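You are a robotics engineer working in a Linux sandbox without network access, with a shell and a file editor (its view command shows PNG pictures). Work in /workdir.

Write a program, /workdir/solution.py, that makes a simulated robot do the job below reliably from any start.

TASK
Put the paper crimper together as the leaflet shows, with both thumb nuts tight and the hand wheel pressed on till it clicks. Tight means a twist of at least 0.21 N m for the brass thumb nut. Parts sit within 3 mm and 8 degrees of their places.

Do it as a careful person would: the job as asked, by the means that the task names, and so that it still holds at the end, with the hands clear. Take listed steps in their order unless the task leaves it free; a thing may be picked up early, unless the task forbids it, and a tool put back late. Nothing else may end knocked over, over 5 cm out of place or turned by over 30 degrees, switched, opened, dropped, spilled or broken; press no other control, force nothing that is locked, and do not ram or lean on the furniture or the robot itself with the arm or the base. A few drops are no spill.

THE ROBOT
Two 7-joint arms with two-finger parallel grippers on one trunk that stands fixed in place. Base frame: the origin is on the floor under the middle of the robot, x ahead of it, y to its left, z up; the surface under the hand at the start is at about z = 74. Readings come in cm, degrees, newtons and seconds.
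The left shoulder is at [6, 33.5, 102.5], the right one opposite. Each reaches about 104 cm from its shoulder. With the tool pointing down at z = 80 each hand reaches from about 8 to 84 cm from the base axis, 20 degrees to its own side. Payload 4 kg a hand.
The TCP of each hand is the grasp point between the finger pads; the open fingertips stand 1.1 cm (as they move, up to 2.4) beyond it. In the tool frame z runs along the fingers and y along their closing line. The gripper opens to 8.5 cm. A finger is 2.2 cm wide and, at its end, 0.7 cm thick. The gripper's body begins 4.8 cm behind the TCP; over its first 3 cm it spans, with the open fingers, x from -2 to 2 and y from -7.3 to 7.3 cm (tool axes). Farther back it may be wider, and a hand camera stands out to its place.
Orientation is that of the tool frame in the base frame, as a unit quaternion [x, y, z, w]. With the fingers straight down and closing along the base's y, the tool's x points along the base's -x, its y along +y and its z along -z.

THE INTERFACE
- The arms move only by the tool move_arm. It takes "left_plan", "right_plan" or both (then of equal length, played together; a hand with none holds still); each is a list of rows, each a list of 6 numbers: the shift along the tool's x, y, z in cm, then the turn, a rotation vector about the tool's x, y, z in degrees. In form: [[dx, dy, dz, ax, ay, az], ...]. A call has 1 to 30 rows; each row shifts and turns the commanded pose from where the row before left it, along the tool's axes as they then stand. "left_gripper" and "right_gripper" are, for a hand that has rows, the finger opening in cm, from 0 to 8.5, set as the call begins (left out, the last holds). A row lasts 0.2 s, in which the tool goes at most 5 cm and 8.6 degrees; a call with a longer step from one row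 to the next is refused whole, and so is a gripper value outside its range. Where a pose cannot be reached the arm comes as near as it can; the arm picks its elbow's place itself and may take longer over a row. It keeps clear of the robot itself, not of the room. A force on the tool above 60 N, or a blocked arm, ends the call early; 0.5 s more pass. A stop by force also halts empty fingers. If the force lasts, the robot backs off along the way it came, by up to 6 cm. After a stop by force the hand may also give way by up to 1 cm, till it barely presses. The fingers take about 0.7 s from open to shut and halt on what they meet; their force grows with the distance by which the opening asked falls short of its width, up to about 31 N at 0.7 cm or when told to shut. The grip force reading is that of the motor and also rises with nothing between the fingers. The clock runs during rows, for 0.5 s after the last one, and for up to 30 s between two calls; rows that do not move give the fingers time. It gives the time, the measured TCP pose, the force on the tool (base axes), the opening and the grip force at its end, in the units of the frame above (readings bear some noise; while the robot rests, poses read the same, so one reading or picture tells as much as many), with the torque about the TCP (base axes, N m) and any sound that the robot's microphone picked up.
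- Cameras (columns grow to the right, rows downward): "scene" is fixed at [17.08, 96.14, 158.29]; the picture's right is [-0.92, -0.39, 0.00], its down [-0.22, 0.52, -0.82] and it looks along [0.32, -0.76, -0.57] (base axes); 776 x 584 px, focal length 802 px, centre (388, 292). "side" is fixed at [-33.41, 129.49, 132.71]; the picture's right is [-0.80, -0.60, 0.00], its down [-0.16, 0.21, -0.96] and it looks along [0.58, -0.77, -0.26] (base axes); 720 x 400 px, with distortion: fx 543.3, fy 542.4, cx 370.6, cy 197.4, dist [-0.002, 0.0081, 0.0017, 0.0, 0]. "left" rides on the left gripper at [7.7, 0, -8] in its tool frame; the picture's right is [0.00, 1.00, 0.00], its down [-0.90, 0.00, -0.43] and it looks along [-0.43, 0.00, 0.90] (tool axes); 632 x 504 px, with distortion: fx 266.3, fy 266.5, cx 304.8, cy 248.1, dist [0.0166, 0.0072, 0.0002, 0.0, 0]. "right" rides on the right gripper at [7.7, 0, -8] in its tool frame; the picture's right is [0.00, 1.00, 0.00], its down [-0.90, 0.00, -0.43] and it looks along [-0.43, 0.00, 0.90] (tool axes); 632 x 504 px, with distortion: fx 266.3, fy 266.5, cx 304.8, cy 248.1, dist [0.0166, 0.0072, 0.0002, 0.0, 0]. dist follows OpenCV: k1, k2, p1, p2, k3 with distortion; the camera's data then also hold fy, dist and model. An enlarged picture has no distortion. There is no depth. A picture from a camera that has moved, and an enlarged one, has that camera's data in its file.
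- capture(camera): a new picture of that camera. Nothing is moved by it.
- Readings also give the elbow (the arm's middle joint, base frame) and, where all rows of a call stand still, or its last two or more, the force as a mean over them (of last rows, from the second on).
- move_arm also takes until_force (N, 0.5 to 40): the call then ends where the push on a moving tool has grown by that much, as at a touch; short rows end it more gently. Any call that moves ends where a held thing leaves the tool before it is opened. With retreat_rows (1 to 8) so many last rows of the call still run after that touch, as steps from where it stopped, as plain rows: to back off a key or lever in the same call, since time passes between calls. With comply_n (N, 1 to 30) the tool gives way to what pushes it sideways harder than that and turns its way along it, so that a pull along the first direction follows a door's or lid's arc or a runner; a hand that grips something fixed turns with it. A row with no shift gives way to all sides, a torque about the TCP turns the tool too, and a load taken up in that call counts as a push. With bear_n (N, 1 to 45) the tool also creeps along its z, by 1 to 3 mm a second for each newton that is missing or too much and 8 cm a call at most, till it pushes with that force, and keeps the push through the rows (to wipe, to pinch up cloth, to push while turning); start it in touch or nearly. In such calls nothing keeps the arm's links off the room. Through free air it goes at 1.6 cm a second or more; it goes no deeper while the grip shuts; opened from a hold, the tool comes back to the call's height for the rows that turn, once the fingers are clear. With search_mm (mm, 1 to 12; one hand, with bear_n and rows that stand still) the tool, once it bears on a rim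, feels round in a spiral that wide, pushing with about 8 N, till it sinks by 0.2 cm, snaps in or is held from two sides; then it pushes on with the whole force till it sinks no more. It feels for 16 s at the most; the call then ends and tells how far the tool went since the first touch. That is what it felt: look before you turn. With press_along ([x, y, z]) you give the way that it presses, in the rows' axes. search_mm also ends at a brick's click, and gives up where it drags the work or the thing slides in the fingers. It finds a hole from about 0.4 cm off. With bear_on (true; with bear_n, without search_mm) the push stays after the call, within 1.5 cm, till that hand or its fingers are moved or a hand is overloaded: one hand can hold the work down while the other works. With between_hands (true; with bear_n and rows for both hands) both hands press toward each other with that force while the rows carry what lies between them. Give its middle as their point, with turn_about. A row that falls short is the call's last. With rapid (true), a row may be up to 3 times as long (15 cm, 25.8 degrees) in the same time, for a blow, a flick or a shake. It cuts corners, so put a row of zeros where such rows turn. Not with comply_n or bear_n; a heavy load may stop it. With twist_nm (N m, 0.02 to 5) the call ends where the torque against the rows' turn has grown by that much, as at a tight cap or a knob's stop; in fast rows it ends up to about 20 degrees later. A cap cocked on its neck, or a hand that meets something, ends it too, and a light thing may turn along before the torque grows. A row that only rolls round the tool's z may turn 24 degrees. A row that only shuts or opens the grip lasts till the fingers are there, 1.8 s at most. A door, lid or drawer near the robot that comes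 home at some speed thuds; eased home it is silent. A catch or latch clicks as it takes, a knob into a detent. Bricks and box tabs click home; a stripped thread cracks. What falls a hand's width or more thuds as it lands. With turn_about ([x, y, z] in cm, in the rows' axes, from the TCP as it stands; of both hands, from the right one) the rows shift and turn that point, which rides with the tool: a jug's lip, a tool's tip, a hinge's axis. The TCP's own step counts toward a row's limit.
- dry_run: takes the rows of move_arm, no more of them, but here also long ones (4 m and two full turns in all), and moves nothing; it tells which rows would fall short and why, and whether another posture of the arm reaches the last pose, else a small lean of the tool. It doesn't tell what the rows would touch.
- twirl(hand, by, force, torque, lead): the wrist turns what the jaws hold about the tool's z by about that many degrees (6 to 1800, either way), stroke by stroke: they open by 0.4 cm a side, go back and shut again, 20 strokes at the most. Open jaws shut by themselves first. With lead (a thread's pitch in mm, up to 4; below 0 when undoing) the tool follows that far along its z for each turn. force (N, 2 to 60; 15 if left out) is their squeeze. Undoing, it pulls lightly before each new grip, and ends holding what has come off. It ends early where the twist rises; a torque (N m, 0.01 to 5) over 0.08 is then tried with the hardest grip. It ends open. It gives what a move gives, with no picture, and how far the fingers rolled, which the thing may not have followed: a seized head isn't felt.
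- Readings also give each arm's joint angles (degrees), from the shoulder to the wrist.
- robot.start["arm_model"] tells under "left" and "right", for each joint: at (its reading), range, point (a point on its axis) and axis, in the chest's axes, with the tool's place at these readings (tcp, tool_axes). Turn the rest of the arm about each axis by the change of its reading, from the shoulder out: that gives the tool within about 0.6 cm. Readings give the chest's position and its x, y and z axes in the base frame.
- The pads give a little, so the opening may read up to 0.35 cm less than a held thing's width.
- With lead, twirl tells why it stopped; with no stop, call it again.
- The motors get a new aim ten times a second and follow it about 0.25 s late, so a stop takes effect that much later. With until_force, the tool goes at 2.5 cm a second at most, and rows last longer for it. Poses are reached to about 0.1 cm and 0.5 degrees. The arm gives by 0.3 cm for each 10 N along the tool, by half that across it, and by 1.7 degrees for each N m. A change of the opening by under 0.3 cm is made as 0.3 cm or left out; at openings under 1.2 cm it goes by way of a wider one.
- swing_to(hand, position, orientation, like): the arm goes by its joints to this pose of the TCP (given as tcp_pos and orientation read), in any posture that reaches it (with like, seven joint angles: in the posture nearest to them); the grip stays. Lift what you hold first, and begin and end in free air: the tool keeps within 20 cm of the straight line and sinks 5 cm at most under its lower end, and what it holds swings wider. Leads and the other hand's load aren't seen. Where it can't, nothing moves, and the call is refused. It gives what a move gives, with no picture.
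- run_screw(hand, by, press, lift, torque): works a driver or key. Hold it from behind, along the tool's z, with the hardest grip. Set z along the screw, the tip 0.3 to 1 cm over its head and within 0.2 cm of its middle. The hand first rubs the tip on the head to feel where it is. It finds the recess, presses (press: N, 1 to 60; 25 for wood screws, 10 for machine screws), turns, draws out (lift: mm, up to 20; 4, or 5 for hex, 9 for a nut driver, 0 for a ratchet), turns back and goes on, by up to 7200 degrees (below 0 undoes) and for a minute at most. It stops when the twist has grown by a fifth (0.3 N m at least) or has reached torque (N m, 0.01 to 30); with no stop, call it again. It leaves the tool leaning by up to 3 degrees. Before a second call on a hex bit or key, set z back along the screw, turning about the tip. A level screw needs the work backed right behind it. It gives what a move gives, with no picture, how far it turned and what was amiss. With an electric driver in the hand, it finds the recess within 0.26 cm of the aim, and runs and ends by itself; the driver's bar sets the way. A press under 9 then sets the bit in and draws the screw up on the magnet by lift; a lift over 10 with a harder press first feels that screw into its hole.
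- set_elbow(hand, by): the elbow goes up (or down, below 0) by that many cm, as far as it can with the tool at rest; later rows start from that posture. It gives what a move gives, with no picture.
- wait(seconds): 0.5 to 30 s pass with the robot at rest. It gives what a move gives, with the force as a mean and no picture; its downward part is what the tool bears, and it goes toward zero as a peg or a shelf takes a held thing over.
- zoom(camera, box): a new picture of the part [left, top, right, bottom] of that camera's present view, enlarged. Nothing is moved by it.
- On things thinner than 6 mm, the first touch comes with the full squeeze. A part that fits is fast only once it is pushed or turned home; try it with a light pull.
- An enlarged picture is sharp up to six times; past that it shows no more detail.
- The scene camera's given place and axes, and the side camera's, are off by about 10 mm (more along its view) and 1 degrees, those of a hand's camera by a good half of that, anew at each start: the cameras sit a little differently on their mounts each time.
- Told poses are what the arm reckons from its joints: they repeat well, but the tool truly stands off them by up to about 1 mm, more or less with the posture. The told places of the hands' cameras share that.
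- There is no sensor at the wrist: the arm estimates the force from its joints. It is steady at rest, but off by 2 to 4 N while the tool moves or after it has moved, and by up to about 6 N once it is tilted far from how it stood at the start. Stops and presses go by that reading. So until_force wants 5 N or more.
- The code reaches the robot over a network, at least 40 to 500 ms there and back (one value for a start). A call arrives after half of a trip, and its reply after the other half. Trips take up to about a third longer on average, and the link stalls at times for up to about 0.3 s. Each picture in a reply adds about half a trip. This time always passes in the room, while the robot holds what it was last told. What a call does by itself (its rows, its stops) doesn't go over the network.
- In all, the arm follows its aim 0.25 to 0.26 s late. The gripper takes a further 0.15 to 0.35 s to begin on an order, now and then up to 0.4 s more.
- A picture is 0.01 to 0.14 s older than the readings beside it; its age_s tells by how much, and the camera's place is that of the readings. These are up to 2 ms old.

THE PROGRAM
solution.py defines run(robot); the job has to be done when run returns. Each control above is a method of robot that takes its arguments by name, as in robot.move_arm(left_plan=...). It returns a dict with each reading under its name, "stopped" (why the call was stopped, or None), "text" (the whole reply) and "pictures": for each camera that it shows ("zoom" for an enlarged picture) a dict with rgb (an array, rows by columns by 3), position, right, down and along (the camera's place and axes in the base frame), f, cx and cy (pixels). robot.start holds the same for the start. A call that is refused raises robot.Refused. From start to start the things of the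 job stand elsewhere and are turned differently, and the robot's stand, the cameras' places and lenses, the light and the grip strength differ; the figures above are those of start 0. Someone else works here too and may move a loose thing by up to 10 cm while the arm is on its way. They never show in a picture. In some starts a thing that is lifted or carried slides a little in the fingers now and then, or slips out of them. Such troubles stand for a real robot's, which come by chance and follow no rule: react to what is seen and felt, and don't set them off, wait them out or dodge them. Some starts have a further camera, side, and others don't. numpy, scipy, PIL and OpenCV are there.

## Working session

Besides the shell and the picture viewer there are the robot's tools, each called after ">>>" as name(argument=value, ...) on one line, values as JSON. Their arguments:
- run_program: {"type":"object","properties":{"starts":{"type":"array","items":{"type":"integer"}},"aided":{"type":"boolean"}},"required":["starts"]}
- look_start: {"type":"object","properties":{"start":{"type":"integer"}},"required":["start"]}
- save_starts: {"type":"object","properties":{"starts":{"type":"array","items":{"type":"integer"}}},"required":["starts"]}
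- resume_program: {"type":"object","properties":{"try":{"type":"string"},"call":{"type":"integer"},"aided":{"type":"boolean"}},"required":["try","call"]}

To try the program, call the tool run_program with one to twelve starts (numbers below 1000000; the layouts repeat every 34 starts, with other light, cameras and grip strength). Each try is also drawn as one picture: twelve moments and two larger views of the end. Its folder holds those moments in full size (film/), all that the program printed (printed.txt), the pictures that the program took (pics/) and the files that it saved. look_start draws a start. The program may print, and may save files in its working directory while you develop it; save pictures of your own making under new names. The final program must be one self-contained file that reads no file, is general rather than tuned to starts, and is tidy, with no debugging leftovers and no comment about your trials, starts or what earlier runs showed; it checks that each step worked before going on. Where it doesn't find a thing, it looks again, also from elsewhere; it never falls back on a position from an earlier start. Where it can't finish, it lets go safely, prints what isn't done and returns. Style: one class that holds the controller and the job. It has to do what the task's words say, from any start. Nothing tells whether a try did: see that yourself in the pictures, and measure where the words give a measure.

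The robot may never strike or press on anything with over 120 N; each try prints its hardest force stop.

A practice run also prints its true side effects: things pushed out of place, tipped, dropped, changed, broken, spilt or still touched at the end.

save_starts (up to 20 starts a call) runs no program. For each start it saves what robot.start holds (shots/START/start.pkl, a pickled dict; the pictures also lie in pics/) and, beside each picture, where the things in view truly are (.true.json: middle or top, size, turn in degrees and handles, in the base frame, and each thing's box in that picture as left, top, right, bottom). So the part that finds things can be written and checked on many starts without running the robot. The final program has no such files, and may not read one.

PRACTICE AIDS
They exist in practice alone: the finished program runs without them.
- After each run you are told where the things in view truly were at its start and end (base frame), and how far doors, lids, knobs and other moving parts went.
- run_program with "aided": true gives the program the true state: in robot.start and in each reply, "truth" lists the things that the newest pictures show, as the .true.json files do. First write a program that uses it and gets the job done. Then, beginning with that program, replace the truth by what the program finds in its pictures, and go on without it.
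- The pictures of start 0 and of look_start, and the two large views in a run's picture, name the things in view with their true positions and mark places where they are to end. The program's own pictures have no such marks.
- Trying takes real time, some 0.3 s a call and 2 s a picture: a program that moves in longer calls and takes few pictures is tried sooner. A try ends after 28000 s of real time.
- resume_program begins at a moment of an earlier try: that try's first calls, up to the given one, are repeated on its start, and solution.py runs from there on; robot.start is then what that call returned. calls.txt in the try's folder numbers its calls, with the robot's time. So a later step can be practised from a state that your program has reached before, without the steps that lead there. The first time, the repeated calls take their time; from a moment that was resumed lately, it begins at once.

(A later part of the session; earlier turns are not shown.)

```bash
cd /workdir; cat src/c_robot.py src/d_parts.py
```

```text
# ---------------------------------------------------------------- the arms and their grippers

SHOULDER = {"left": np.array([6, 33.5, 102.5]), "right": np.array([6, -33.5, 102.5])}
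OTHER = {"left": "right", "right": "left"}
UPPER_ARM, FOREARM, HAND_LENGTH, REACH = 42.05, 31.45, 30.95, 72.9
MOUNT = pose((7.7, 0, -8)) @ turn(EY, -25.5) @ turn(EZ, 90)
BULGES = np.array([(x, side * y, z, 1) for x, y, z in ((11.2, 2.5, -6.6), (-8, 2.5, -8), (0, 7.4, -7)) for side in (-1, 1)])
PICTURE = Record(size=np.array([632, 504]), f=266.3, centre=np.array([305, 248]))


def wrapped(degrees):
    return (degrees + 180) % 360 - 180


def pointing_down(position, heading, lean=(0, 0, 0)):
    """A tool pose: its camera toward the heading, and the whole then leant by a rotation vector."""
    return pose(position, Rotation.from_rotvec(lean).as_matrix()) @ turn(EZ, heading) @ turn(EX, 180)


def attitude(T):
    """The heading and lean of a tool pose."""
    lean = unit(np.cross(-EZ, T[:3, 2])) * np.arccos(np.clip(-T[2, 2], -1, 1))
    ahead = Rotation.from_rotvec(-lean).apply(T[:3, 0])
    return np.degrees(np.arctan2(ahead[1], ahead[0])), lean


def wrist_of(tools):
    return tools[..., :3, 3] - HAND_LENGTH * tools[..., :3, 2]


def posture(hand, tools, elbow=None):
    """The arm's stretch and the wrist's roll and bend at tool poses; with the elbow up, unless it is given."""
    line = wrist_of(tools) - SHOULDER[hand]
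    span, along = np.linalg.norm(line, axis=-1), unit(line)
    cos = np.clip((span ** 2 + FOREARM ** 2 - UPPER_ARM ** 2) / (2 * span * FOREARM), -1, 1)[..., None]
    forearm = along * cos - unit(EZ - along * along[..., 2:]) * np.sqrt(1 - cos ** 2)
    if elbow is not None:
        forearm = unit(wrist_of(tools) - elbow)
    x, y, z = (dot(forearm, tools[..., :3, k]) for k in range(3))
    return span, np.degrees(np.arctan2(y, x)), np.degrees(np.arccos(np.clip(z, -1, 1)))


def strain(hand, tools):
    """How awkward tool poses are for an arm; endless for those that it can't take."""
    span, roll, bend = posture(hand, tools)
    lean = np.degrees(np.arccos(np.clip(-tools[..., 2, 2], -1, 1)))
    cost = (lean / 25) ** 2 + (np.maximum(span - 68, 0) / 4) ** 2 + (np.maximum(np.abs(roll) - 110, 0) / 50) ** 2
    able = (span < REACH) & (span > 34) & (np.abs(roll) < 165) & (bend > 22) & (bend < 108) & (lean < 66)
    lowest = (tools[..., 2, :] @ BULGES.T).min(-1)
    return np.where(able & (lowest > TABLE + 0.3), cost, np.inf)


def within_reach(hand, T, pivot=None, reach=REACH):
    """The pose leant about a pivot toward the shoulder, as far as the arm's length demands."""
    pivot = T[:3, 3] if pivot is None else pivot
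    a, b = wrist_of(T) - pivot, SHOULDER[hand] - pivot
    limit = (a @ a + b @ b - reach ** 2) / (2 * np.linalg.norm(a) * np.linalg.norm(b))
    excess = np.degrees(np.arccos(np.clip(unit(a) @ unit(b), -1, 1)) - np.arccos(np.clip(limit, -1, 1)))
    return pose(pivot) @ turn(unit(np.cross(a, b)), max(excess, 0)) @ pose(-pivot) @ T


def viewpoint(hand, target, distance, heading, lean=(0, 0, 0)):
    """A tool pose whose camera sees the target clear of the fingers."""
    sight = MOUNT[:3, 3] + distance * unit(np.array([-0.1, 0, 1]))
    return within_reach(hand, pointing_down(target, heading, lean) @ pose(-sight), np.array(target, float), 70)


def between(A, B, spin=0.0):
    """Poses on the straight way from A to B; the heading changes the way that is nearest to spin."""
    (heading, lean), (final_heading, final_lean) = attitude(A), attitude(B)
    spin += wrapped(final_heading - heading - spin)
    n = max(gap(A, B)[0] / 4, (abs(spin) + np.degrees(np.linalg.norm(final_lean - lean))) / 8, 1)
    return [pointing_down(A[:3, 3] + t * (B[:3, 3] - A[:3, 3]), heading + t * spin, lean + t * (final_lean - lean))
            for t in np.linspace(0, 1, int(np.ceil(n)) + 1)[1:]]


def rows_through(poses, pace):
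    """The rows of move_arm that lead through the poses."""
    rows = []
    for A, B in zip(poses, poses[1:]):
        length, angle = gap(A, B)
        n = int(np.ceil(max(length / pace, angle / 8.4, 1)))
        way = [nudged(A, offset(A, B) * k / n) for k in range(n + 1)]
        for P, Q in zip(way, way[1:]):
            rows.append((offset(np.eye(4), inverse(P) @ Q) * np.repeat([1, 180 / np.pi], 3)).tolist())
    return rows


def fingertip(opening):
    """How far the fingertips stand beyond the TCP."""
    return np.sqrt(5.75 ** 2 - (opening / 2 - 0.57) ** 2) - 3.3


def prism(xs, section):
    """A convex solid between two values of x, given by its section in y and z."""
    corners = np.array([(x, y, z) for x in xs for y, z in section], float)
    return Record(corners=corners, planes=np.unique(ConvexHull(corners).equations.round(6), axis=0))


@cache
def gripper(width, play=0.0):
    """The hand in the tool's axes, its fingers with play outward: pads, fingers, links, body and camera."""
    inner, tip, solids = width / 2, fingertip(width), []
    back = inner + 0.72 + play
    for side, (half, section) in product((-1, 1), (
            (1.1, [(inner, tip), (back, tip), (back, tip - 3.75), (inner, tip - 3.75)]),
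            (0.8, [(back, tip - 0.2), (back + 0.65, tip - 0.6), (back + 0.8, tip - 4.4), (back, tip - 4.4)]),
            (2.0, [(inner, tip - 4.3), (back, tip - 3.75), (back + 2.3, tip - 4.5), (7.4, -7), (7.4, -11), (0.5, -11), (0.5, -7.5)]))):
        solids.append(prism((-half, half), [(side * y, z) for y, z in section]))
    for xs, half, front, rear in (((-2, 2), 4, -5.8, -8), ((-4.6, 4.6), 4.9, -7.6, -36), ((-8, -3), 2.5, -8, -22),
                                  ((5.4, 11.2), 2.5, -6.6, -12)):
        solids.append(prism(xs, [(-half, front), (half, front), (half, rear), (-half, rear)]))
    return Record(solids=solids, points=np.concatenate([solid.corners for solid in solids]),
                  bodies=hull([solid.planes for solid in solids]), in_sight=Record(solids=solids[:-2]))


# ---------------------------------------------------------------- the crimper (x ahead, y along the rollers)

TABLE, BOARD = 74.0, 0.9
SIDES = (1, -1)


def frame_shape():
    solids = [box((-8, 8), (-9.3, 9.3), (0, 1.35), 0.1)]
    for side in SIDES:
        solids += [rod((-1.52 * side, 6.7 * side, 9), (-1.52 * side, 6.7 * side, 11), 0.3),
                   box((-0.8, 0.8), (6 * side, 7.4 * side), (1, 2.8), 0.08)]
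        for face in SIDES:
            solids += [box((0.64 * face, 2.39 * face), (6 * side, 7.4 * side), (1, 9.17), 0.08),
                       box((0.8 * face, 2.39 * face), (5.5 * side, 6.1 * side), (1, 3.45), 0.08),
                       rod((5.5 * face, 3 * side, 1), (5.5 * face, 3 * side, 2.75), 0.3)]
    return shape(solids)


def board_shape():
    """The board round the frame, with the holders of bridge, rollers and wheel."""
    solids = [box((-9.5, 18.5), (-36, 36), (-3, 0))]
    for side in SIDES:
        solids += [box((4.3, 9.7), 23.5 + side * np.array([4.55, 5.45]), (0, 1)),
                   box((3.9, 7.1), -30.9 + side * np.array([1.0, 1.5]), (0, 1.5))]
        for middle in (23.5, -22.5):
            ys = middle + side * np.array([6.4, 7.2])
            solids += [box(14.3 + face * np.array([0.65, 1.45]), ys, (0, 2.5)) for face in SIDES]
    return shape(solids)


def roller_shape(stub):
    solids = [rod((0, -5.4, 0), (0, 5.4, 0), 1.5), rod((0, -9.4 if stub else -9, 0), (0, 9, 0), 0.6)]
    return shape(solids + [rod((0, -11.2, 0), (0, -9, 0), 0.39)] * stub)


FORMS = dict(
    table=shape([box((0, 200), (-200, 200), (TABLE - 10, TABLE))], step=100),
    leaflet=shape([box((0, 1), (-25, 25), (0, 32))], step=1.5),
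    frame=frame_shape(), board=board_shape(), purple=roller_shape(False), teal=roller_shape(True),
    wood=shape([box((-2.1, 2.1), (-4.8, 4.8), (-1.7, 1.7))],
               [((0, 3 * side, 1.7 * face), face * EZ, 0.36) for side in SIDES for face in SIDES]),
    bearing=shape([box((-half, half), ys, (-0.95, 0.95), 0.05)
                   for half, ys in ((1.1, (0.075, 1.85)), (0.59, (-1.5, 0.1)), (1.1, (-1.85, -1.47)))], step=0.2),
    bridge=shape([box((-2.4, 2.4), (-8, 8), (-0.4, 0.4))],
                 [((-1.52 * side, 6.7 * side, 0.4 * face), face * EZ, 0.38) for side in SIDES for face in SIDES]),
    nut=shape([rod((0, 0, -0.35), (0, 0, 0.75), 1.4, 12), rod((0, 0, -0.75), (0, 0, -0.3), 0.65)],
              [((0, 0, 0.75 * face), face * EZ, 0.33) for face in SIDES], 0.2),
    wheel=shape([rod((0, -0.9, 0), (0, 0.9, 0), 2.2)], [((0, 0.9 * face, 0), face * EY, 0.425) for face in SIDES], 0.25))

LYING, ON_SIDE, ON_END = np.eye(4), turn(EY, 90), turn(EX, 90)

# The ways that each part can rest: its attitude, the turn about the upright after which it looks the same,
# and how many regrasps it is from the rest out of which it goes to its seat.
RESTS = dict(
    frame=[(LYING, 180, 0)], purple=[(LYING, 180, 0)], teal=[(LYING, 360, 0)],
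    bridge=[(LYING, 180, 0), (turn(EY, 180), 180, 1)],
    wood=[(LYING, 180, 0), (ON_SIDE, 180, 2), (ON_END, 180, 1)],
    nut=[(LYING, 30, 0), (turn(EX, 180), 30, 2), (ON_END, 360, 1)],
    bearing=[(LYING, 360, 0), (ON_SIDE, 360, 1), (ON_END, 180, 1), (inverse(ON_END), 180, 1)],
    wheel=[(LYING, 180, 1), (ON_END, 1, 0)])

# Colours as logarithms of red / green, blue / green and green, less those of the mat: mean and spread.
TINTS = dict(
    mat=((0, 0, -0.1), (0.02, 0.025, 0.35)), table=((0.2, -0.265, 0.15), (0.025, 0.045, 0.35)),
    frame=((0.09, -0.11, 0.3), (0.03, 0.04, 0.35)), bridge=((0.065, -0.05, 0.4), (0.03, 0.035, 0.35)),
    wood=((0.3, -0.39, -0.05), (0.04, 0.06, 0.4)), nut=((0.25, -0.78, -0.1), (0.1, 0.16, 0.55)),
    bearing=((0.07, -0.005, -0.9), (0.025, 0.04, 0.45)), wheel=((1.05, -0.07, -1), (0.25, 0.12, 0.5)),
    purple=((0.35, 0.52, -0.55), (0.1, 0.15, 0.5)), teal=((-0.78, 0, -0.1), (0.25, 0.08, 0.5)))
GLINTING = ("nut", "bridge", "frame")

COUNTS = dict(purple=1, teal=1, bridge=1, wheel=1, wood=2, bearing=4, nut=2)
HOLDERS = dict(purple=shift(14.3, 23.5, 1.8), teal=shift(14.3, -22.5, 1.8), bridge=shift(7, 23.5, 1.4), wheel=shift(5.5, -30.9, 2.2))
LEAFLET = shift(22.5, 0, -BOARD) @ turn(EY, 27)


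def seat(kind, name, T, entry, way=EZ, rest=0.0):
    """A part's place in the frame. It comes from the side of way, meets the frame at the distance entry and slides on to rest."""
    return Record(kind=kind, name=name, T=T, entry=entry, way=way, rest=rest)


def bearing_seats(level, height):
    return [seat("bearing", f"{level} {name} bearing block", turn(EZ, yaw) @ shift(0, 7.4, height), 10.1 - height)
            for name, yaw in (("left", 0), ("right", 180))]


STEPS = [[seat("wood", "rear wooden block", shift(5.5, 0, 3.05), 1.5), seat("wood", "front wooden block", shift(-5.5, 0, 3.05), 1.5)],
         [seat("purple", "purple roller", shift(z=3.4), 6.35)],
         bearing_seats("lower", 4.95),
         [seat("teal", "teal roller", shift(z=6.5), 3.25)],
         bearing_seats("upper", 8.05),
         [seat("bridge", "bridge", shift(z=9.55), 1.85)],
         [seat("nut", "left thumb nut", shift(-1.52, 6.7, 10.7), 1.05, rest=0.55),
          seat("nut", "right thumb nut", shift(1.52, -6.7, 10.7), 1.05, rest=0.55)],
         [seat("wheel", "hand wheel", shift(0, -10.3, 6.5), 1.8, -EY, 0.2)]]


def turns(axis, step, flip=None):
    """All turns about an axis in such steps, and the same after a half turn about the axis flip."""
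    ways = [turn(axis, angle) for angle in np.arange(0, 360, step)]
    return np.array(ways + [way @ turn(flip, 180) for way in ways if flip is not None])


SYMMETRIES = dict(wood=turns(EZ, 180, EY), purple=turns(EY, 5, EZ), teal=turns(EY, 5), bearing=turns(EY, 180),
                  bridge=turns(EZ, 180), nut=turns(EZ, 30), wheel=turns(EY, 7.5, EZ))


def pinch(width, face, offsets, depths, across=EX, middle=(0, 0, 0), most=180):
    """Two faces to grip, and the ways to do so: slanted by up to most, shifted along them, the tips so deep past their middle."""
    base = pointing_down(middle, 0 if across is EY else 90)
    return Record(width=width, face=face, offsets=offsets, depths=depths, most=most, T=ON_SIDE @ base if across is EZ else base)


ROLLER_PINCH = pinch(3.0, (5.4, 0.6), (0, -1.2, 1.2, -2.4, 2.4), (0.6, 0.9, 1.2), most=30)
PINCHES = dict(
    wood=[pinch(4.2, (4.8, 1.7), (0, -1.2, 1.2, -2.4, 2.4), (-0.6, 0, 0.6, 1.2)),
          pinch(3.4, (4.8, 2.1), (0,), (-0.6, 0.3, 1.2), EZ)],
    purple=[ROLLER_PINCH], teal=[ROLLER_PINCH],
    bearing=[pinch(2.2, (0.89, 0.95), np.arange(-4, 5) * 0.3, (-0.1, 0.25, 0.6, 0.9), middle=(0, 0.96, 0)),
             pinch(3.7, (1.1, 0.95), (0, -0.5, 0.5), (-0.2, 0.1, 0.4, 0.7), EY),
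             pinch(1.9, (0.89, 1.1), (0, -0.5, 0.5), (0, 0.4, 0.8), EZ, (0, 0.96, 0))],
    bridge=[pinch(4.8, (8, 0.4), (0, -1.2, 1.2), (-0.8, -0.5, -0.2, 0.15, 0.5, 0.9))],
    nut=[pinch(2.7, (0.36, 0.55), (0, -0.5, 0.5, -0.8, 0.8), (0.15, 0.3, 0.45, 0.7), middle=(0, 0, 0.2)),
         pinch(1.5, (0.55, 0.55), (0, -0.5, 0.5), (0.2, 0.6), EZ)],
    wheel=[pinch(4.4, (0.9, 0.6), (0, -0.4, 0.4), (0.3, 0.6, 0.9, 1.2))])


@cache
def grasps(kind):
    """The ways to hold a part: poses of the tool in the part's axes, with their widths and how poor the hold is."""
    found = []
    for faces in PINCHES[kind]:
        tip, hand, rows = fingertip(faces.width), gripper(faces.width + 0.4), []
        grid = np.array([(x, 0, z) for x, z in product(*(np.linspace(-half, half, int(half / 0.06)) for half in faces.face))])
        for slant, heading, aside, depth in product(np.arange(-172.5, 181, 7.5), (0, 180), faces.offsets, faces.depths):
            T = turn(EY, slant) @ turn(EZ, heading) @ shift(aside, 0, depth - tip)
            local = apply(inverse(T), grid)
            touched = grid[(np.abs(local[:, 0]) < 1.1) & (local[:, 2] < tip - 0.05) & (local[:, 2] > tip - 3.75)]
            if abs(slant) <= faces.most and len(touched) > 3:
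                rows.append((faces.T @ T, len(touched), np.linalg.norm(apply(faces.T, touched.mean(0))), aside))
        fullest = np.percentile([row[1] for row in rows], 80)
        for T, area, lever, aside in rows:
            if area > 0.14 * fullest and distance(hand.bodies, apply(inverse(T), FORMS[kind].skin)).min() > 0.1:
                found.append((T, faces.width, 0.4 * max(fullest / area - 1, 0) + (lever / 2.2) ** 2 + 0.1 * abs(aside)))
    poses, widths, costs = map(np.array, zip(*found))
    return Record(poses=poses, widths=widths, costs=costs)
```

```bash
cd /workdir; cat src/e_find.py
```

```text
# ---------------------------------------------------------------- finding parts

def mat_tint(view):
    """The tint of the mat, which is the bluest of the large areas in a picture."""
    tints = view.tint[::4, ::4].reshape(-1, 3)
    order = np.argsort(tints[:, 0] - tints[:, 1])
    tint = np.median(tints[order[len(order) // 14:len(order) // 6]], axis=0)
    return np.median(tints[np.abs(tints - tint)[:, :2].max(1) < 0.05], axis=0)


def mat_mask(view, board):
    """Which pixels have the mat behind them."""
    pixels = np.dstack(np.meshgrid(*(np.arange(2, n, 4) for n in PICTURE.size)))
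    local = apply(inverse(board), cast(view, pixels.reshape(-1, 2), board[2, 3]))
    inside = (np.abs(local[:, :2] - (4.5, 0)) < (12.8, 34.8)).all(1).reshape(pixels.shape[:2])
    return cv2.resize(inside.astype(np.float32), view.rgb.shape[1::-1])


def likeness(kind, view, glints=True):
    """For each pixel, how likely it is by its colour to show that kind of part."""
    odds = {name: np.exp(-0.5 * (((view.tint - np.float32(view.mat + mean)) / np.float32(spread)) ** 2).sum(2))
            for name, (mean, spread) in TINTS.items()}
    if kind == "wood":
        odds["wood"], odds["table"] = odds["wood"] + odds["table"] * view.on_mat, odds["table"] * (1 - view.on_mat)
    share = odds[kind] / (sum(odds.values()) + 0.003)
    return np.maximum(share, np.float32(0.6) * (view.rgb[..., :2].min(2) > 235)) if glints and kind in GLINTING else share


def evidence(kind, view, blur):
    """Maps to score outlines on: the products of the picture's gradients at a blur (px), and the part's colour."""
    image = cv2.GaussianBlur(view.smooth, (0, 0), blur)
    gx, gy = (cv2.Sobel(image, cv2.CV_32F, *order, scale=np.hypot(blur, 1.2) / 8) for order in ((1, 0), (0, 1)))
    return Record(edges=np.dstack([dot(gx, gx), dot(gx, gy), dot(gy, gy)]), colour=likeness(kind, view))


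def scores(seen, maps, shifts=np.zeros((1, 2))):
    """How well an outline, moved by each of the shifts (px), follows edges and encloses the part's colour."""
    if seen.rim.sum() < 8:
        return np.zeros(len(shifts)), np.zeros(len(shifts))
    pixels = seen.pixels + shifts[:, None]
    xx, xy, yy = np.moveaxis(sample(maps.edges, pixels), -1, 0)
    nx, ny = seen.normals.T
    across = xx * nx * nx + 2 * xy * nx * ny + yy * ny * ny
    clear = np.sqrt(np.maximum(2 * across - xx - yy, 0))
    edge = np.average(clear / (clear + 0.012), axis=1, weights=np.where(seen.rim, 1, 0.6))
    step = (0.3 * seen.scale[:, None] * seen.normals)[seen.rim]
    colour = sample(maps.colour, pixels[:, seen.rim] - step) - sample(maps.colour, pixels[:, seen.rim] + step)
    return edge, colour.mean(1)


def floor_under(bodies, point):
    """The height of the topmost body at a place."""
    column = np.c_[np.tile(point[:2], (150, 1)), TABLE + np.arange(150) / 10 - 0.05]
    return column[distance(bodies, column) < 0, 2].max(initial=TABLE - 0.05) + 0.05


def landings(spot, eye, ground):
    """The places on the line of sight to a spot that are just above some surface."""
    places, floors = [], []
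    for place in np.linspace(spot, spot + (eye - spot) * 11 / (eye - spot)[2], 34):
        floor = floor_under(ground.bodies, place)
        if 0.4 < place[2] - floor < (2.1 if not places else 1.3) and all(abs(floor - other) > 0.8 for other in floors):
            places, floors = places + [place], floors + [floor]
    return places or [spot]


def set_down(form, T, level, eye):
    """The pose moved along the line of sight until the shape's lowest point is on a level."""
    ray = T[:3, 3] - eye
    return pose(ray * (level - apply(T, form.corners)[:, 2].min()) / ray[2]) @ T


def unrest(form, T, ground):
    """By how much a pose sinks into the ground, or lacks its support on some side of its middle."""
    if ground is None:
        return 0
    points = apply(T, form.corners)
    gaps, away = distance(ground.bodies, points), (points - T[:3, 3])[:, :2]
    hanging = max(gaps[side > -0.3].min() for side in np.c_[away, -away].T)
    return min(max(0, -gaps.min() - 0.1) + max(0, hanging - 0.1), 0.7)


def slopes(place, radius, ground):
    """How a part may lie at a place, flat or tipped over a step: the tilt and the level of its lowest point."""
    if ground is None:
        return [(np.eye(4), TABLE + BOARD)]
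    middle = floor_under(ground.bodies, place)
    levels, tilted = [middle], []
    for way in (EX, -EX, EY, -EY):
        ahead, behind = ([floor_under(ground.bodies, place + side * share * (radius + 0.5) * way) for share in (0.5, 1)]
                         for side in SIDES)
        low, high = min(ahead), min(max(behind + [middle]), min(ahead) + 3.5)
        if high - low > 0.3:
            levels += [level for level in (low, high) if abs(level - middle) < 1.5 and np.abs(level - np.array(levels)).min() > 0.3]
            steepest = np.degrees(np.arctan(min(high - low + 0.6, 1.2 * radius) / min(radius, 3 + radius / 3)))
            tilted += [(turn(np.cross(EZ, way), share * steepest), low) for share in (0.35, 0.6, 0.85)]
    return [(np.eye(4), level) for level in levels] + tilted


def stances(kind, place, ground):
    """The attitudes that a part may have at a place: rotation, level of its lowest point, and how odd it is."""
    radius = FORMS[kind].radius
    ways = slopes(place, radius, ground)
    for rank, (rest, period, _) in enumerate(RESTS[kind]):
        for yaw in np.arange(0, period, np.clip(25 / radius, 4, min(12, period / 3 + 4))) - 90:
            for slope, level in ways:
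                if rank < 2 or slope[2, 2] == 1:
                    yield slope @ turn(EZ, yaw) @ rest, level, 0.01 * rank + 0.01 * (slope[2, 2] < 1)


def upright_axis(T):
    """The one of a pose's axes, either way round, that points most nearly up."""
    return max(np.r_[T[:3, :3].T, -T[:3, :3].T], key=lambda axis: axis[2])


def settle(kind, T, level, view, ground, reach=0.4):
    """Fit a part that rests on a level: flat if it nearly is, else with its tilt left free."""
    form, eye = FORMS[kind], view.camera[:3, 3]
    if ground is None:
        return fit(form, T, view, view.blockers, (2, 2, 2, 1, 1, 5), 3 * reach)
    for width in (reach, 0.15):
        up = upright_axis(T)
        flat = up[2] > np.cos(np.radians(3))
        if flat:
            T = nudged(T, np.r_[0, 0, 0, np.cross(up, EZ)])
        sigmas = (0.6, 0.6, 0.04, 0.3, 0.3, 12) if flat else (0.6, 0.6, 0.15, 6, 6, 12)
        T, agreement = fit(form, set_down(form, T, level, eye), view, view.blockers, sigmas, width)
    return T, agreement


def merit(kind, T, agreement, view, maps):
    """How sure a fitted pose is: about 1 for a part that is there, and less where little of it is in sight."""
    seen = outline(FORMS[kind], T, view, view.blockers)
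    edge, colour = scores(seen, maps)
    return (0.4 * agreement + 0.6 * edge[0] + 0.3 * colour[0]) * min(1, 0.3 + seen.share)


def locate(kind, view, place, ground, guesses=(), span=None):
    """The best pose for a part that the view shows within a span of a place, and its merit."""
    form, eye = FORMS[kind], view.camera[:3, 3]
    scale, span = view.f / ((place - eye) @ view.camera[:3, 2]), span or min(0.55 * form.radius, 4.5)
    steps = np.linspace(-span, span, 2 * int(min(span / 0.2, 9)) + 1) * scale
    coarse, fine = evidence(kind, view, 0.55 * (steps[1] - steps[0])), evidence(kind, view, max(0.5, 0.025 * scale))
    shifts, ranked = np.dstack(np.meshgrid(steps, steps)).reshape(-1, 2), []
    for stance, level, oddness in stances(kind, place, ground):
        T = set_down(form, pose(place) @ stance, level, eye)
        seen = outline(form, T, view, most=80)
        score = sum(scores(seen, coarse, shifts)) * min(1, 0.3 + seen.share)
        T[:3, 3] = cast(view, project(view, T[:3, 3]) + shifts[score.argmax()], T[2, 3])[0]
        ranked.append((score.max() - oddness - 0.3 * unrest(form, T, ground), T, level, oddness))
    results = []
    for _, T, level, oddness in sorted(ranked, key=lambda entry: -entry[0])[:12]:
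        T, agreement = settle(kind, T, level, view, ground)
        results.append((T, merit(kind, T, agreement, view, fine) - oddness - 0.5 * unrest(form, T, ground)))
    for guess in guesses:
        T, agreement = fit(form, guess, view, view.blockers, (0.4, 0.4, 0.08, 1.5, 1.5, 4), 0.4)
        results.append((T, merit(kind, T, agreement, view, fine) + 0.02))
    return max(results, key=lambda result: result[1])


def spots(kind, view, known, count):
    """Places where the view shows a patch of a part's colour and size, apart from the known bodies."""
    step, radius = 0.3, FORMS[kind].radius
    xs, ys = np.meshgrid(np.arange(18, 100, step), np.arange(-65, 65, step))
    points = np.dstack([xs, ys, np.full_like(xs, TABLE + 2)])
    pixels = project(view, points)
    share = sample(likeness(kind, view, kind != "nut"), pixels) * ((pixels > 0) & (pixels < PICTURE.size)).all(2)
    share[share > 0.05] *= ~hidden(known, points[share > 0.05], view.camera[:3, 3])
    for _ in range(count):
        near, far = (cv2.GaussianBlur(share, (0, 0), width * radius / step) for width in (0.4, 1.0))
        best = np.unravel_index((near - far).argmax(), near.shape)
        if near[best] - far[best] < 0.1:
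            return
        yield points[best]
        share[np.linalg.norm(points - points[best], axis=2) < radius + 0.3] = 0


def hand_eye(sightings, correction, frame):
    """The camera's correction and the frame's pose that fit the sightings (told camera pose, frame as seen from it)."""
    def misfit(x):
        C, F = nudged(correction, x[:6]), nudged(frame, x[6:])
        return np.concatenate([offset(told @ C @ seen, F) / np.repeat([0.06, 0.003], 3) for told, seen in sightings]
                              + [offset(np.eye(4), C) / [0.5, 0.5, 1, 0.015, 0.015, 0.015],
                                 [(F[2, 3] - TABLE - BOARD) / 0.15, F[0, 2] / 0.001, F[1, 2] / 0.001]])

    x = least_squares(misfit, np.zeros(12), loss="soft_l1", f_scale=2).x
    return nudged(correction, x[:6]), nudged(frame, x[6:])
```

```bash
cd /workdir; sed -n 1,300p src/f_job.py
```

```text
# ---------------------------------------------------------------- the job

PLAY, RELEASE, APPROACH, HOVER = 0.45, 0.22, 4.5, 0.8
PITCH, TWIST, LEAST_TWIST = 1.0, 0.33, 0.27
SEATED = 0.6
SURE = dict(frame=0.7, wood=0.8, purple=0.78, teal=0.78, bridge=0.85, wheel=0.85, bearing=0.68, nut=0.85)
LOOKOUTS = [("right", (5, -22), 0), ("left", (5, 22), 0), ("left", (-12, 12), -50), ("right", (-12, -12), 50),
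            ("right", (10, -34), -60), ("left", (10, 34), 60), ("left", (14, 4), -70), ("right", (14, -4), 70),
            ("right", (-24, -30), 0), ("left", (-24, 30), 0), ("left", (-26, 0), 0)]


class Crimper:
    """Controls the robot and puts the paper crimper together."""

    def __init__(self, robot):
        self.robot, self.state = robot, robot.start
        self.aim = {hand: self.tool(hand) for hand in SHOULDER}
        self.correction = {hand: np.eye(4) for hand in SHOULDER}
        self.mat, self.parked, self.heard = {}, set(), ""
        self.frame = self.board = self.held = None
        self.lookouts = LOOKOUTS
        self.parts, self.filled, self.mishaps = [], [], []

    # ------------------------------------------------------------ readings and the model of the scene

    def tool(self, hand):
        return pose(self.state[hand + "_tcp_pos"], Rotation.from_quat(self.state[hand + "_orientation"]).as_matrix())

    def width(self, hand):
        return float(np.clip(round(self.state[hand + "_grip_width"], 1), 0, 8.5))

    def holding(self):
        return -0.55 < self.state[self.held.hand + "_grip_width"] - self.held.width < 0.3

    def missing(self, kind):
        return COUNTS[kind] - sum(part.kind == kind for part in self.parts + self.filled)

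    def vacant(self, seats):
        return [seat for seat in seats if all(seat.name != other.name for other in self.filled)]

    def forget(self, part):
        self.parts = [other for other in self.parts if other is not part]

    def things(self, without=None):
        """The shapes in the scene, with their poses."""
        things = [(FORMS["table"], np.eye(4))]
        if self.frame is not None:
            things += [(FORMS["board"], self.board), (FORMS["frame"], self.frame), (FORMS["leaflet"], self.board @ LEAFLET)]
        things += [(FORMS[seat.kind], self.frame @ seat.T) for seat in self.filled]
        return things + [(FORMS[part.kind], part.T) for part in self.parts if part is not without]

    def world(self, without=None, near=None):
        """What the hands must keep clear of, or the part of it that is near a place."""
        things = self.things(without)
        planes = [planes for form, T in things for planes in placed(form, T)]
        points = np.concatenate([apply(T, form.skin) for form, T in things])
        if near is not None:
            planes = [body for body in planes if (body @ np.r_[near, 1]).max() < 19]
            points = points[np.linalg.norm(points - near, axis=1) < 19]
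        return Record(bodies=hull(planes), points=points)

    def hand_with_load(self, hand):
        shape = gripper(self.width(hand), PLAY)
        if self.held is None or self.held.hand != hand:
            return shape
        form, T = FORMS[self.held.kind], self.held.T
        return Record(points=np.r_[shape.points, apply(T, form.skin[::3])],
                      bodies=hull([solid.planes for solid in shape.solids] + placed(form, T)))

    # ------------------------------------------------------------ moving

    def note(self, reply):
        """Take in the readings of a call, and tell whether it ran to its end."""
        self.state = reply
        self.heard += str(reply.get("heard", ""))
        return not reply["stopped"]

    def send(self, hand, rows, opening=None, **options):
        if opening is not None:
            options[hand + "_gripper"] = float(np.clip(opening, 0, 8.5))
        self.parked.discard(hand)
        return all(self.note(self.robot.move_arm(**{hand + "_plan": rows[first:first + 30]}, **options))
                   for first in range(0, len(rows), 30))

    def play(self, hand, poses, **options):
        """Lead the tool through poses. Rows count from the commanded pose, which is tracked with the readings' help."""
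        ran = self.send(hand, rows_through([self.aim[hand], *poses], 3 if self.held else 4.8), **options)
        trust = 0.4 if ran and "bear_n" not in options and gap(poses[-1], self.tool(hand))[0] < 0.35 else 1
        self.aim[hand] = nudged(poses[-1], trust * offset(poses[-1], self.tool(hand)))
        if self.held and self.held.hand == hand and not self.holding():
            raise RuntimeError(f"the {self.held.kind} has left the fingers")
        return ran

    def grip(self, hand, opening):
        self.send(hand, [[0.0] * 6] * 3, opening)

    def reach(self, hand, goal):
        """Go to a pose nearby, and correct until the readings agree."""
        for _ in range(3):
            self.play(hand, [goal])
            miss, angle = gap(self.tool(hand), goal)
            if miss < 0.1 and angle < 0.4:
                break

    def press(self, hand, way, force, **options):
        """Bear along a direction with a force."""
        along = self.tool(hand)[:3, :3].T @ way
        self.play(hand, [self.aim[hand]] * 6, bear_n=force, press_along=along.tolist(), **options)

    def route(self, hand, goal):
        """The lowest way up, across and down to a pose that leaves room round the hand and its load."""
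        start, world, body = self.tool(hand), self.world(), self.hand_with_load(hand)
        bearings = [np.degrees(np.arctan2(*(wrist_of(T) - SHOULDER[hand])[1::-1])) for T in (start, goal)]
        spin = posture(hand, goal)[1] - posture(hand, start, self.state[hand + "_elbow"])[1] + bearings[1] - bearings[0]
        for height in max(start[2, 3], goal[2, 3]) + np.arange(0, 21, 2):
            A, B = (shift(z=height - T[2, 3]) @ T for T in (start, goal))
            across = np.array([within_reach(hand, T) for T in [A] + between(A, B, spin)])
            if clearance(body, across, world).min() > 1.5:
                break
        rise, fall = ([within_reach(hand, T) for T in between(*leg)] if gap(*leg)[0] > 0.1 else [] for leg in ((start, A), (B, goal)))
        return rise + list(across[1:]) + fall

    def follow(self, hand, goal, opening=None):
        """Go to a pose through free air."""
        if opening and clearance(gripper(opening), self.tool(hand)[None], self.world())[0] < 0.3:
            self.back_out(hand)
        if not self.play(hand, self.route(hand, goal), opening=opening) or gap(self.tool(hand), goal)[0] > 2:
            raise RuntimeError(f"the {hand} arm fell short on its way: {self.state['stopped']}")

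    def park(self, hand):
        if hand not in self.parked:
            self.follow(hand, pointing_down((36, np.sign(SHOULDER[hand][1]) * 44, 102), 0))
            self.parked.add(hand)

    def travel(self, hand, goal, opening=None):
        """Go to a pose with the other hand out of the way."""
        self.park(OTHER[hand])
        self.follow(hand, goal, opening)

    def back_out(self, hand, opening=None):
        """Open the fingers, if asked to, and draw them straight back."""
        if opening is not None:
            self.held = None
            self.grip(hand, opening)
        self.play(hand, [within_reach(hand, self.aim[hand] @ shift(z=-step)) for step in (0.5, 1.5, 3, APPROACH)])

    # ------------------------------------------------------------ seeing

    def look(self, hand, place, radius, without=None):
        """An enlarged picture of what lies within a radius of a place, and what is known to block it."""
        camera = self.tool(hand) @ MOUNT @ self.correction[hand]
        local = apply(inverse(camera), place)
        size = PICTURE.size * np.clip(2 * radius / max(local[2], 1) * PICTURE.f / PICTURE.size[1], 0.2, 1)
        corner = np.clip(local[:2] / max(local[2], 1) * PICTURE.f + PICTURE.centre - size / 2, 0, PICTURE.size - size)
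        reply = self.robot.zoom(camera=hand, box=[int(v) for v in (*corner, *(corner + size))])
        view = make_view(reply["pictures"]["zoom"], self.correction[hand])
        view.mat = self.mat.setdefault(hand, mat_tint(view))
        view.hand = placed(gripper(self.width(hand)).in_sight, self.tool(hand), 0.1)
        view.on_mat = 0 if self.board is None else mat_mask(view, self.board)
        self.block(view, without)
        return view

    def block(self, view, without=None, frame=True):
        things = [(form, T) for form, T in self.things(without)[2:] if frame or form is not FORMS["frame"]]
        view.blockers = hull(view.hand + [planes for form, T in things for planes in placed(form, T, -0.03)])

    def look_from(self, hand, place, distance, turned, radius, lean=(0, 0, 0)):
        """Look down on a place, the camera turned by so much from the side that is far from the shoulder."""
        heading = np.degrees(np.arctan2(*(place - SHOULDER[hand])[1::-1])) * (turned != 0) + turned
        self.travel(hand, viewpoint(hand, place, distance, heading, lean), 8.5)
        return self.look(hand, place, radius)

    def sight_frame(self, hand):
        """Search for the frame from high up."""
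        places = [(62, 0), (58, 18), (58, -18), (74, 0), (44, 0)] if self.frame is None else [self.frame[:2, 3]] * 2
        for attempt, place in enumerate(places):
            self.mat.pop(hand, None)
            view = self.look_from(hand, np.r_[place, TABLE + 1], 45 - 3 * attempt, 0, 24)
            self.block(view, frame=False)
            for spot in spots("frame", view, hull(view.hand), 2):
                T, sureness = locate("frame", view, spot, None)
                if sureness > SURE["frame"]:
                    return view, T
        raise RuntimeError("the frame is not in sight")

    def measure_frame(self, hand, guess, distance, turned, lean):
        """Look at the whole frame, which is within a few cm of the guess. Gives the view, and its pose or None."""
        view, fits = self.look_from(hand, guess[:3, 3] + 3 * EZ, distance, turned, 15, lean * EY), []
        self.block(view, frame=False)
        for dx, dy in ((0, 0), (1, 1), (1, -1), (-1, 1), (-1, -1)):
            T = fit(FORMS["frame"], shift(dx, dy) @ guess, view, view.blockers, (2, 2, 2, 1, 1, 2), 1.5)[0]
            fits.append(fit(FORMS["frame"], T, view, view.blockers, (2, 2, 2, 1, 1, 2), 0.4))
        T, agreement = max(fits, key=lambda result: result[1])
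        return view, T if agreement > 0.65 else None

    def calibrate(self, hand):
        """Find the frame, and from views of it from several sides how the hand's camera truly sits."""
        view, frame = self.sight_frame(hand)
        sightings = [(view.told, inverse(view.camera) @ frame)]
        self.correction[hand], frame = hand_eye(sightings, self.correction[hand], frame)
        for standpoint in ((30, -80, 0), (26, 1, -0.3), (30, 80, 0), (33, 40, -0.15), (33, -40, -0.15)):
            view, T = self.measure_frame(hand, frame, *standpoint)
            if T is not None:
                sightings.append((view.told, inverse(view.camera) @ T))
                self.correction[hand], frame = hand_eye(sightings, self.correction[hand], frame)
            if len(sightings) == 4:
                self.frame = self.board = frame if self.frame is None else nudged(frame, offset(frame, self.frame) / 2)
                return
        raise RuntimeError("the frame can't be measured")

    def frame_in(self, view):
        """The frame's pose as a close view shows it."""
        self.block(view, frame=False)
        frame, agreement = fit(FORMS["frame"], self.frame, view, view.blockers, (0.15, 0.15, 0.1, 0.15, 0.15, 0.25), 0.35)
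        self.block(view)
        return frame if agreement > 0.5 else self.frame

    def survey(self, hand, place, turned, distance=42):
        """Look down on a place near the frame, and note the parts there that aren't known yet."""
        view = self.look_from(hand, apply(self.board, (*place, 0)), distance, turned, 0.52 * distance)
        for kind in filter(self.missing, COUNTS):
            known = [(form, T) for form, T in self.things() if form is FORMS[kind] or (kind == "bridge" and form is FORMS["frame"])]
            masked = hull(view.hand + [planes for form, T in known for planes in placed(form, T, 0.5)])
            for spot in spots(kind, view, masked, self.missing(kind) + 2):
                if self.missing(kind):
                    guesses, ground = [self.board @ HOLDERS[kind]] if kind in HOLDERS else [], self.world(near=spot)
                    T, sureness = max((locate(kind, view, place, ground, guesses) for place in landings(spot, view.camera[:3, 3], ground)),
                                      key=lambda result: result[1])
                    if sureness > SURE[kind] and all(gap(T, other)[0] > 1.5 for _, other in self.things()[4:]):
                        self.parts.append(Record(kind=kind, T=T, seat=None))
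                        self.block(view)

    def search(self, kinds):
        """Look from one place after another until no part of these kinds is missing."""
        for lookout in self.lookouts:
            if not any(self.missing(kind) for kind in kinds):
                return
            self.survey(*lookout)

    def look_again(self, hand, part):
        """Measure a loose part from close by; it is forgotten if it isn't there any more."""
        form, place = FORMS[part.kind], part.T[:3, 3]
        view = self.look(hand, place, form.radius + 2.5, part)
        T, sureness = locate(part.kind, view, place, self.world(part, place), [part.T], 1.2)
        if sureness < SURE[part.kind] - 0.1:
            self.forget(part)
            return False
        part.T = min(T @ SYMMETRIES[part.kind], key=lambda same: gap(same, part.T)[1])
        return True

    def inspect(self, hand, seat):
        """Find a part on the line into its seat. Gives the seat's pose, how far the part is short of it, and how sure that is."""
        form, results = FORMS[seat.kind], []
        view = self.look(hand, apply(self.frame, seat.T[:3, 3]), form.radius + 4)
        maps, blockers = evidence(seat.kind, view, 1.0), view.blockers
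        view.hand = view.hand + placed(form, self.frame @ seat.T, 0.3)
        frame = self.frame_in(view)
        view.blockers, home, way = blockers, frame @ seat.T, frame[:3, :3] @ seat.way
        sigmas, yaws = np.r_[0.07 + 0.3 * np.abs(seat.way), 1, 1, 1], (0,)
        if seat.kind == "nut":
            sigmas[5], yaws = 10, (0, 10, 20)
        for short, yaw in product(np.arange(0, seat.entry + 0.3, 0.35), yaws):
            T, agreement = fit(form, pose(short * way) @ home @ turn(EZ, yaw), view, blockers, sigmas, 0.25)
            results.append((merit(seat.kind, T, agreement, view, maps) - 0.02 * short, (T - home)[:3, 3] @ way))
        sureness, short = max(results)
        return home, short, sureness

    # ------------------------------------------------------------ choosing how to hold and move a part

    @staticmethod
    def easiest(tools, costs, shape, world, sweep):
        """Of a few tool poses, the cheapest that leaves room for the hand, also backed out and along a sweep."""
        best, order = (np.inf, None), np.argsort(costs)[:np.isfinite(costs).sum()]
        for index in [*order[:3], *order[3::len(order) // 10 + 1]]:
            if costs[index] >= best[0]:
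                break
            T = tools[index]
            room = clearance(shape, T[None], world)[0]
            if room > 0.1:
                way = [T @ shift(z=-step) for step in (1.5, 3)] + [pose(share * sweep[index]) @ T for share in (0.3, 0.65, 1)]
                room = min(room, clearance(shape, np.array(way), world).min())
                if room > 0.1:
                    best = min(best, (costs[index] + (max(0.45 - room, 0) / 0.3) ** 2, index))
        return best

    def wariness(self, tools):
        """A cost for tool poses that are like those at which something went wrong."""
        return sum(3 * np.exp(-((tools - T)[..., :3, 3] ** 2).sum(-1) - ((tools - T)[..., :3, :3] ** 2).sum((-1, -2)) / 0.25)
                   for T in self.mishaps)

    def plan(self, part, goals, limit):
        """The cheapest hand and grasp, below a limit, to take a part to one of the goals, or None."""
        options, choices, best, seat = grasps(part.kind), [], None, goals[0].seat
        targets, sweeps, extra = (np.array([getattr(goal, name) for goal in goals]) for name in ("T", "sweep", "cost"))
        picks, puts = part.T @ SYMMETRIES[part.kind][:, None] @ options.poses, targets[:, None] @ options.poses
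        raised, lifts = puts.copy(), np.tile(2.5 * EZ, (len(picks), 1))
        raised[..., :3, 3] += sweeps[:, None]
        for hand in ["right"] if seat and seat.kind == "wheel" else SHOULDER:
```

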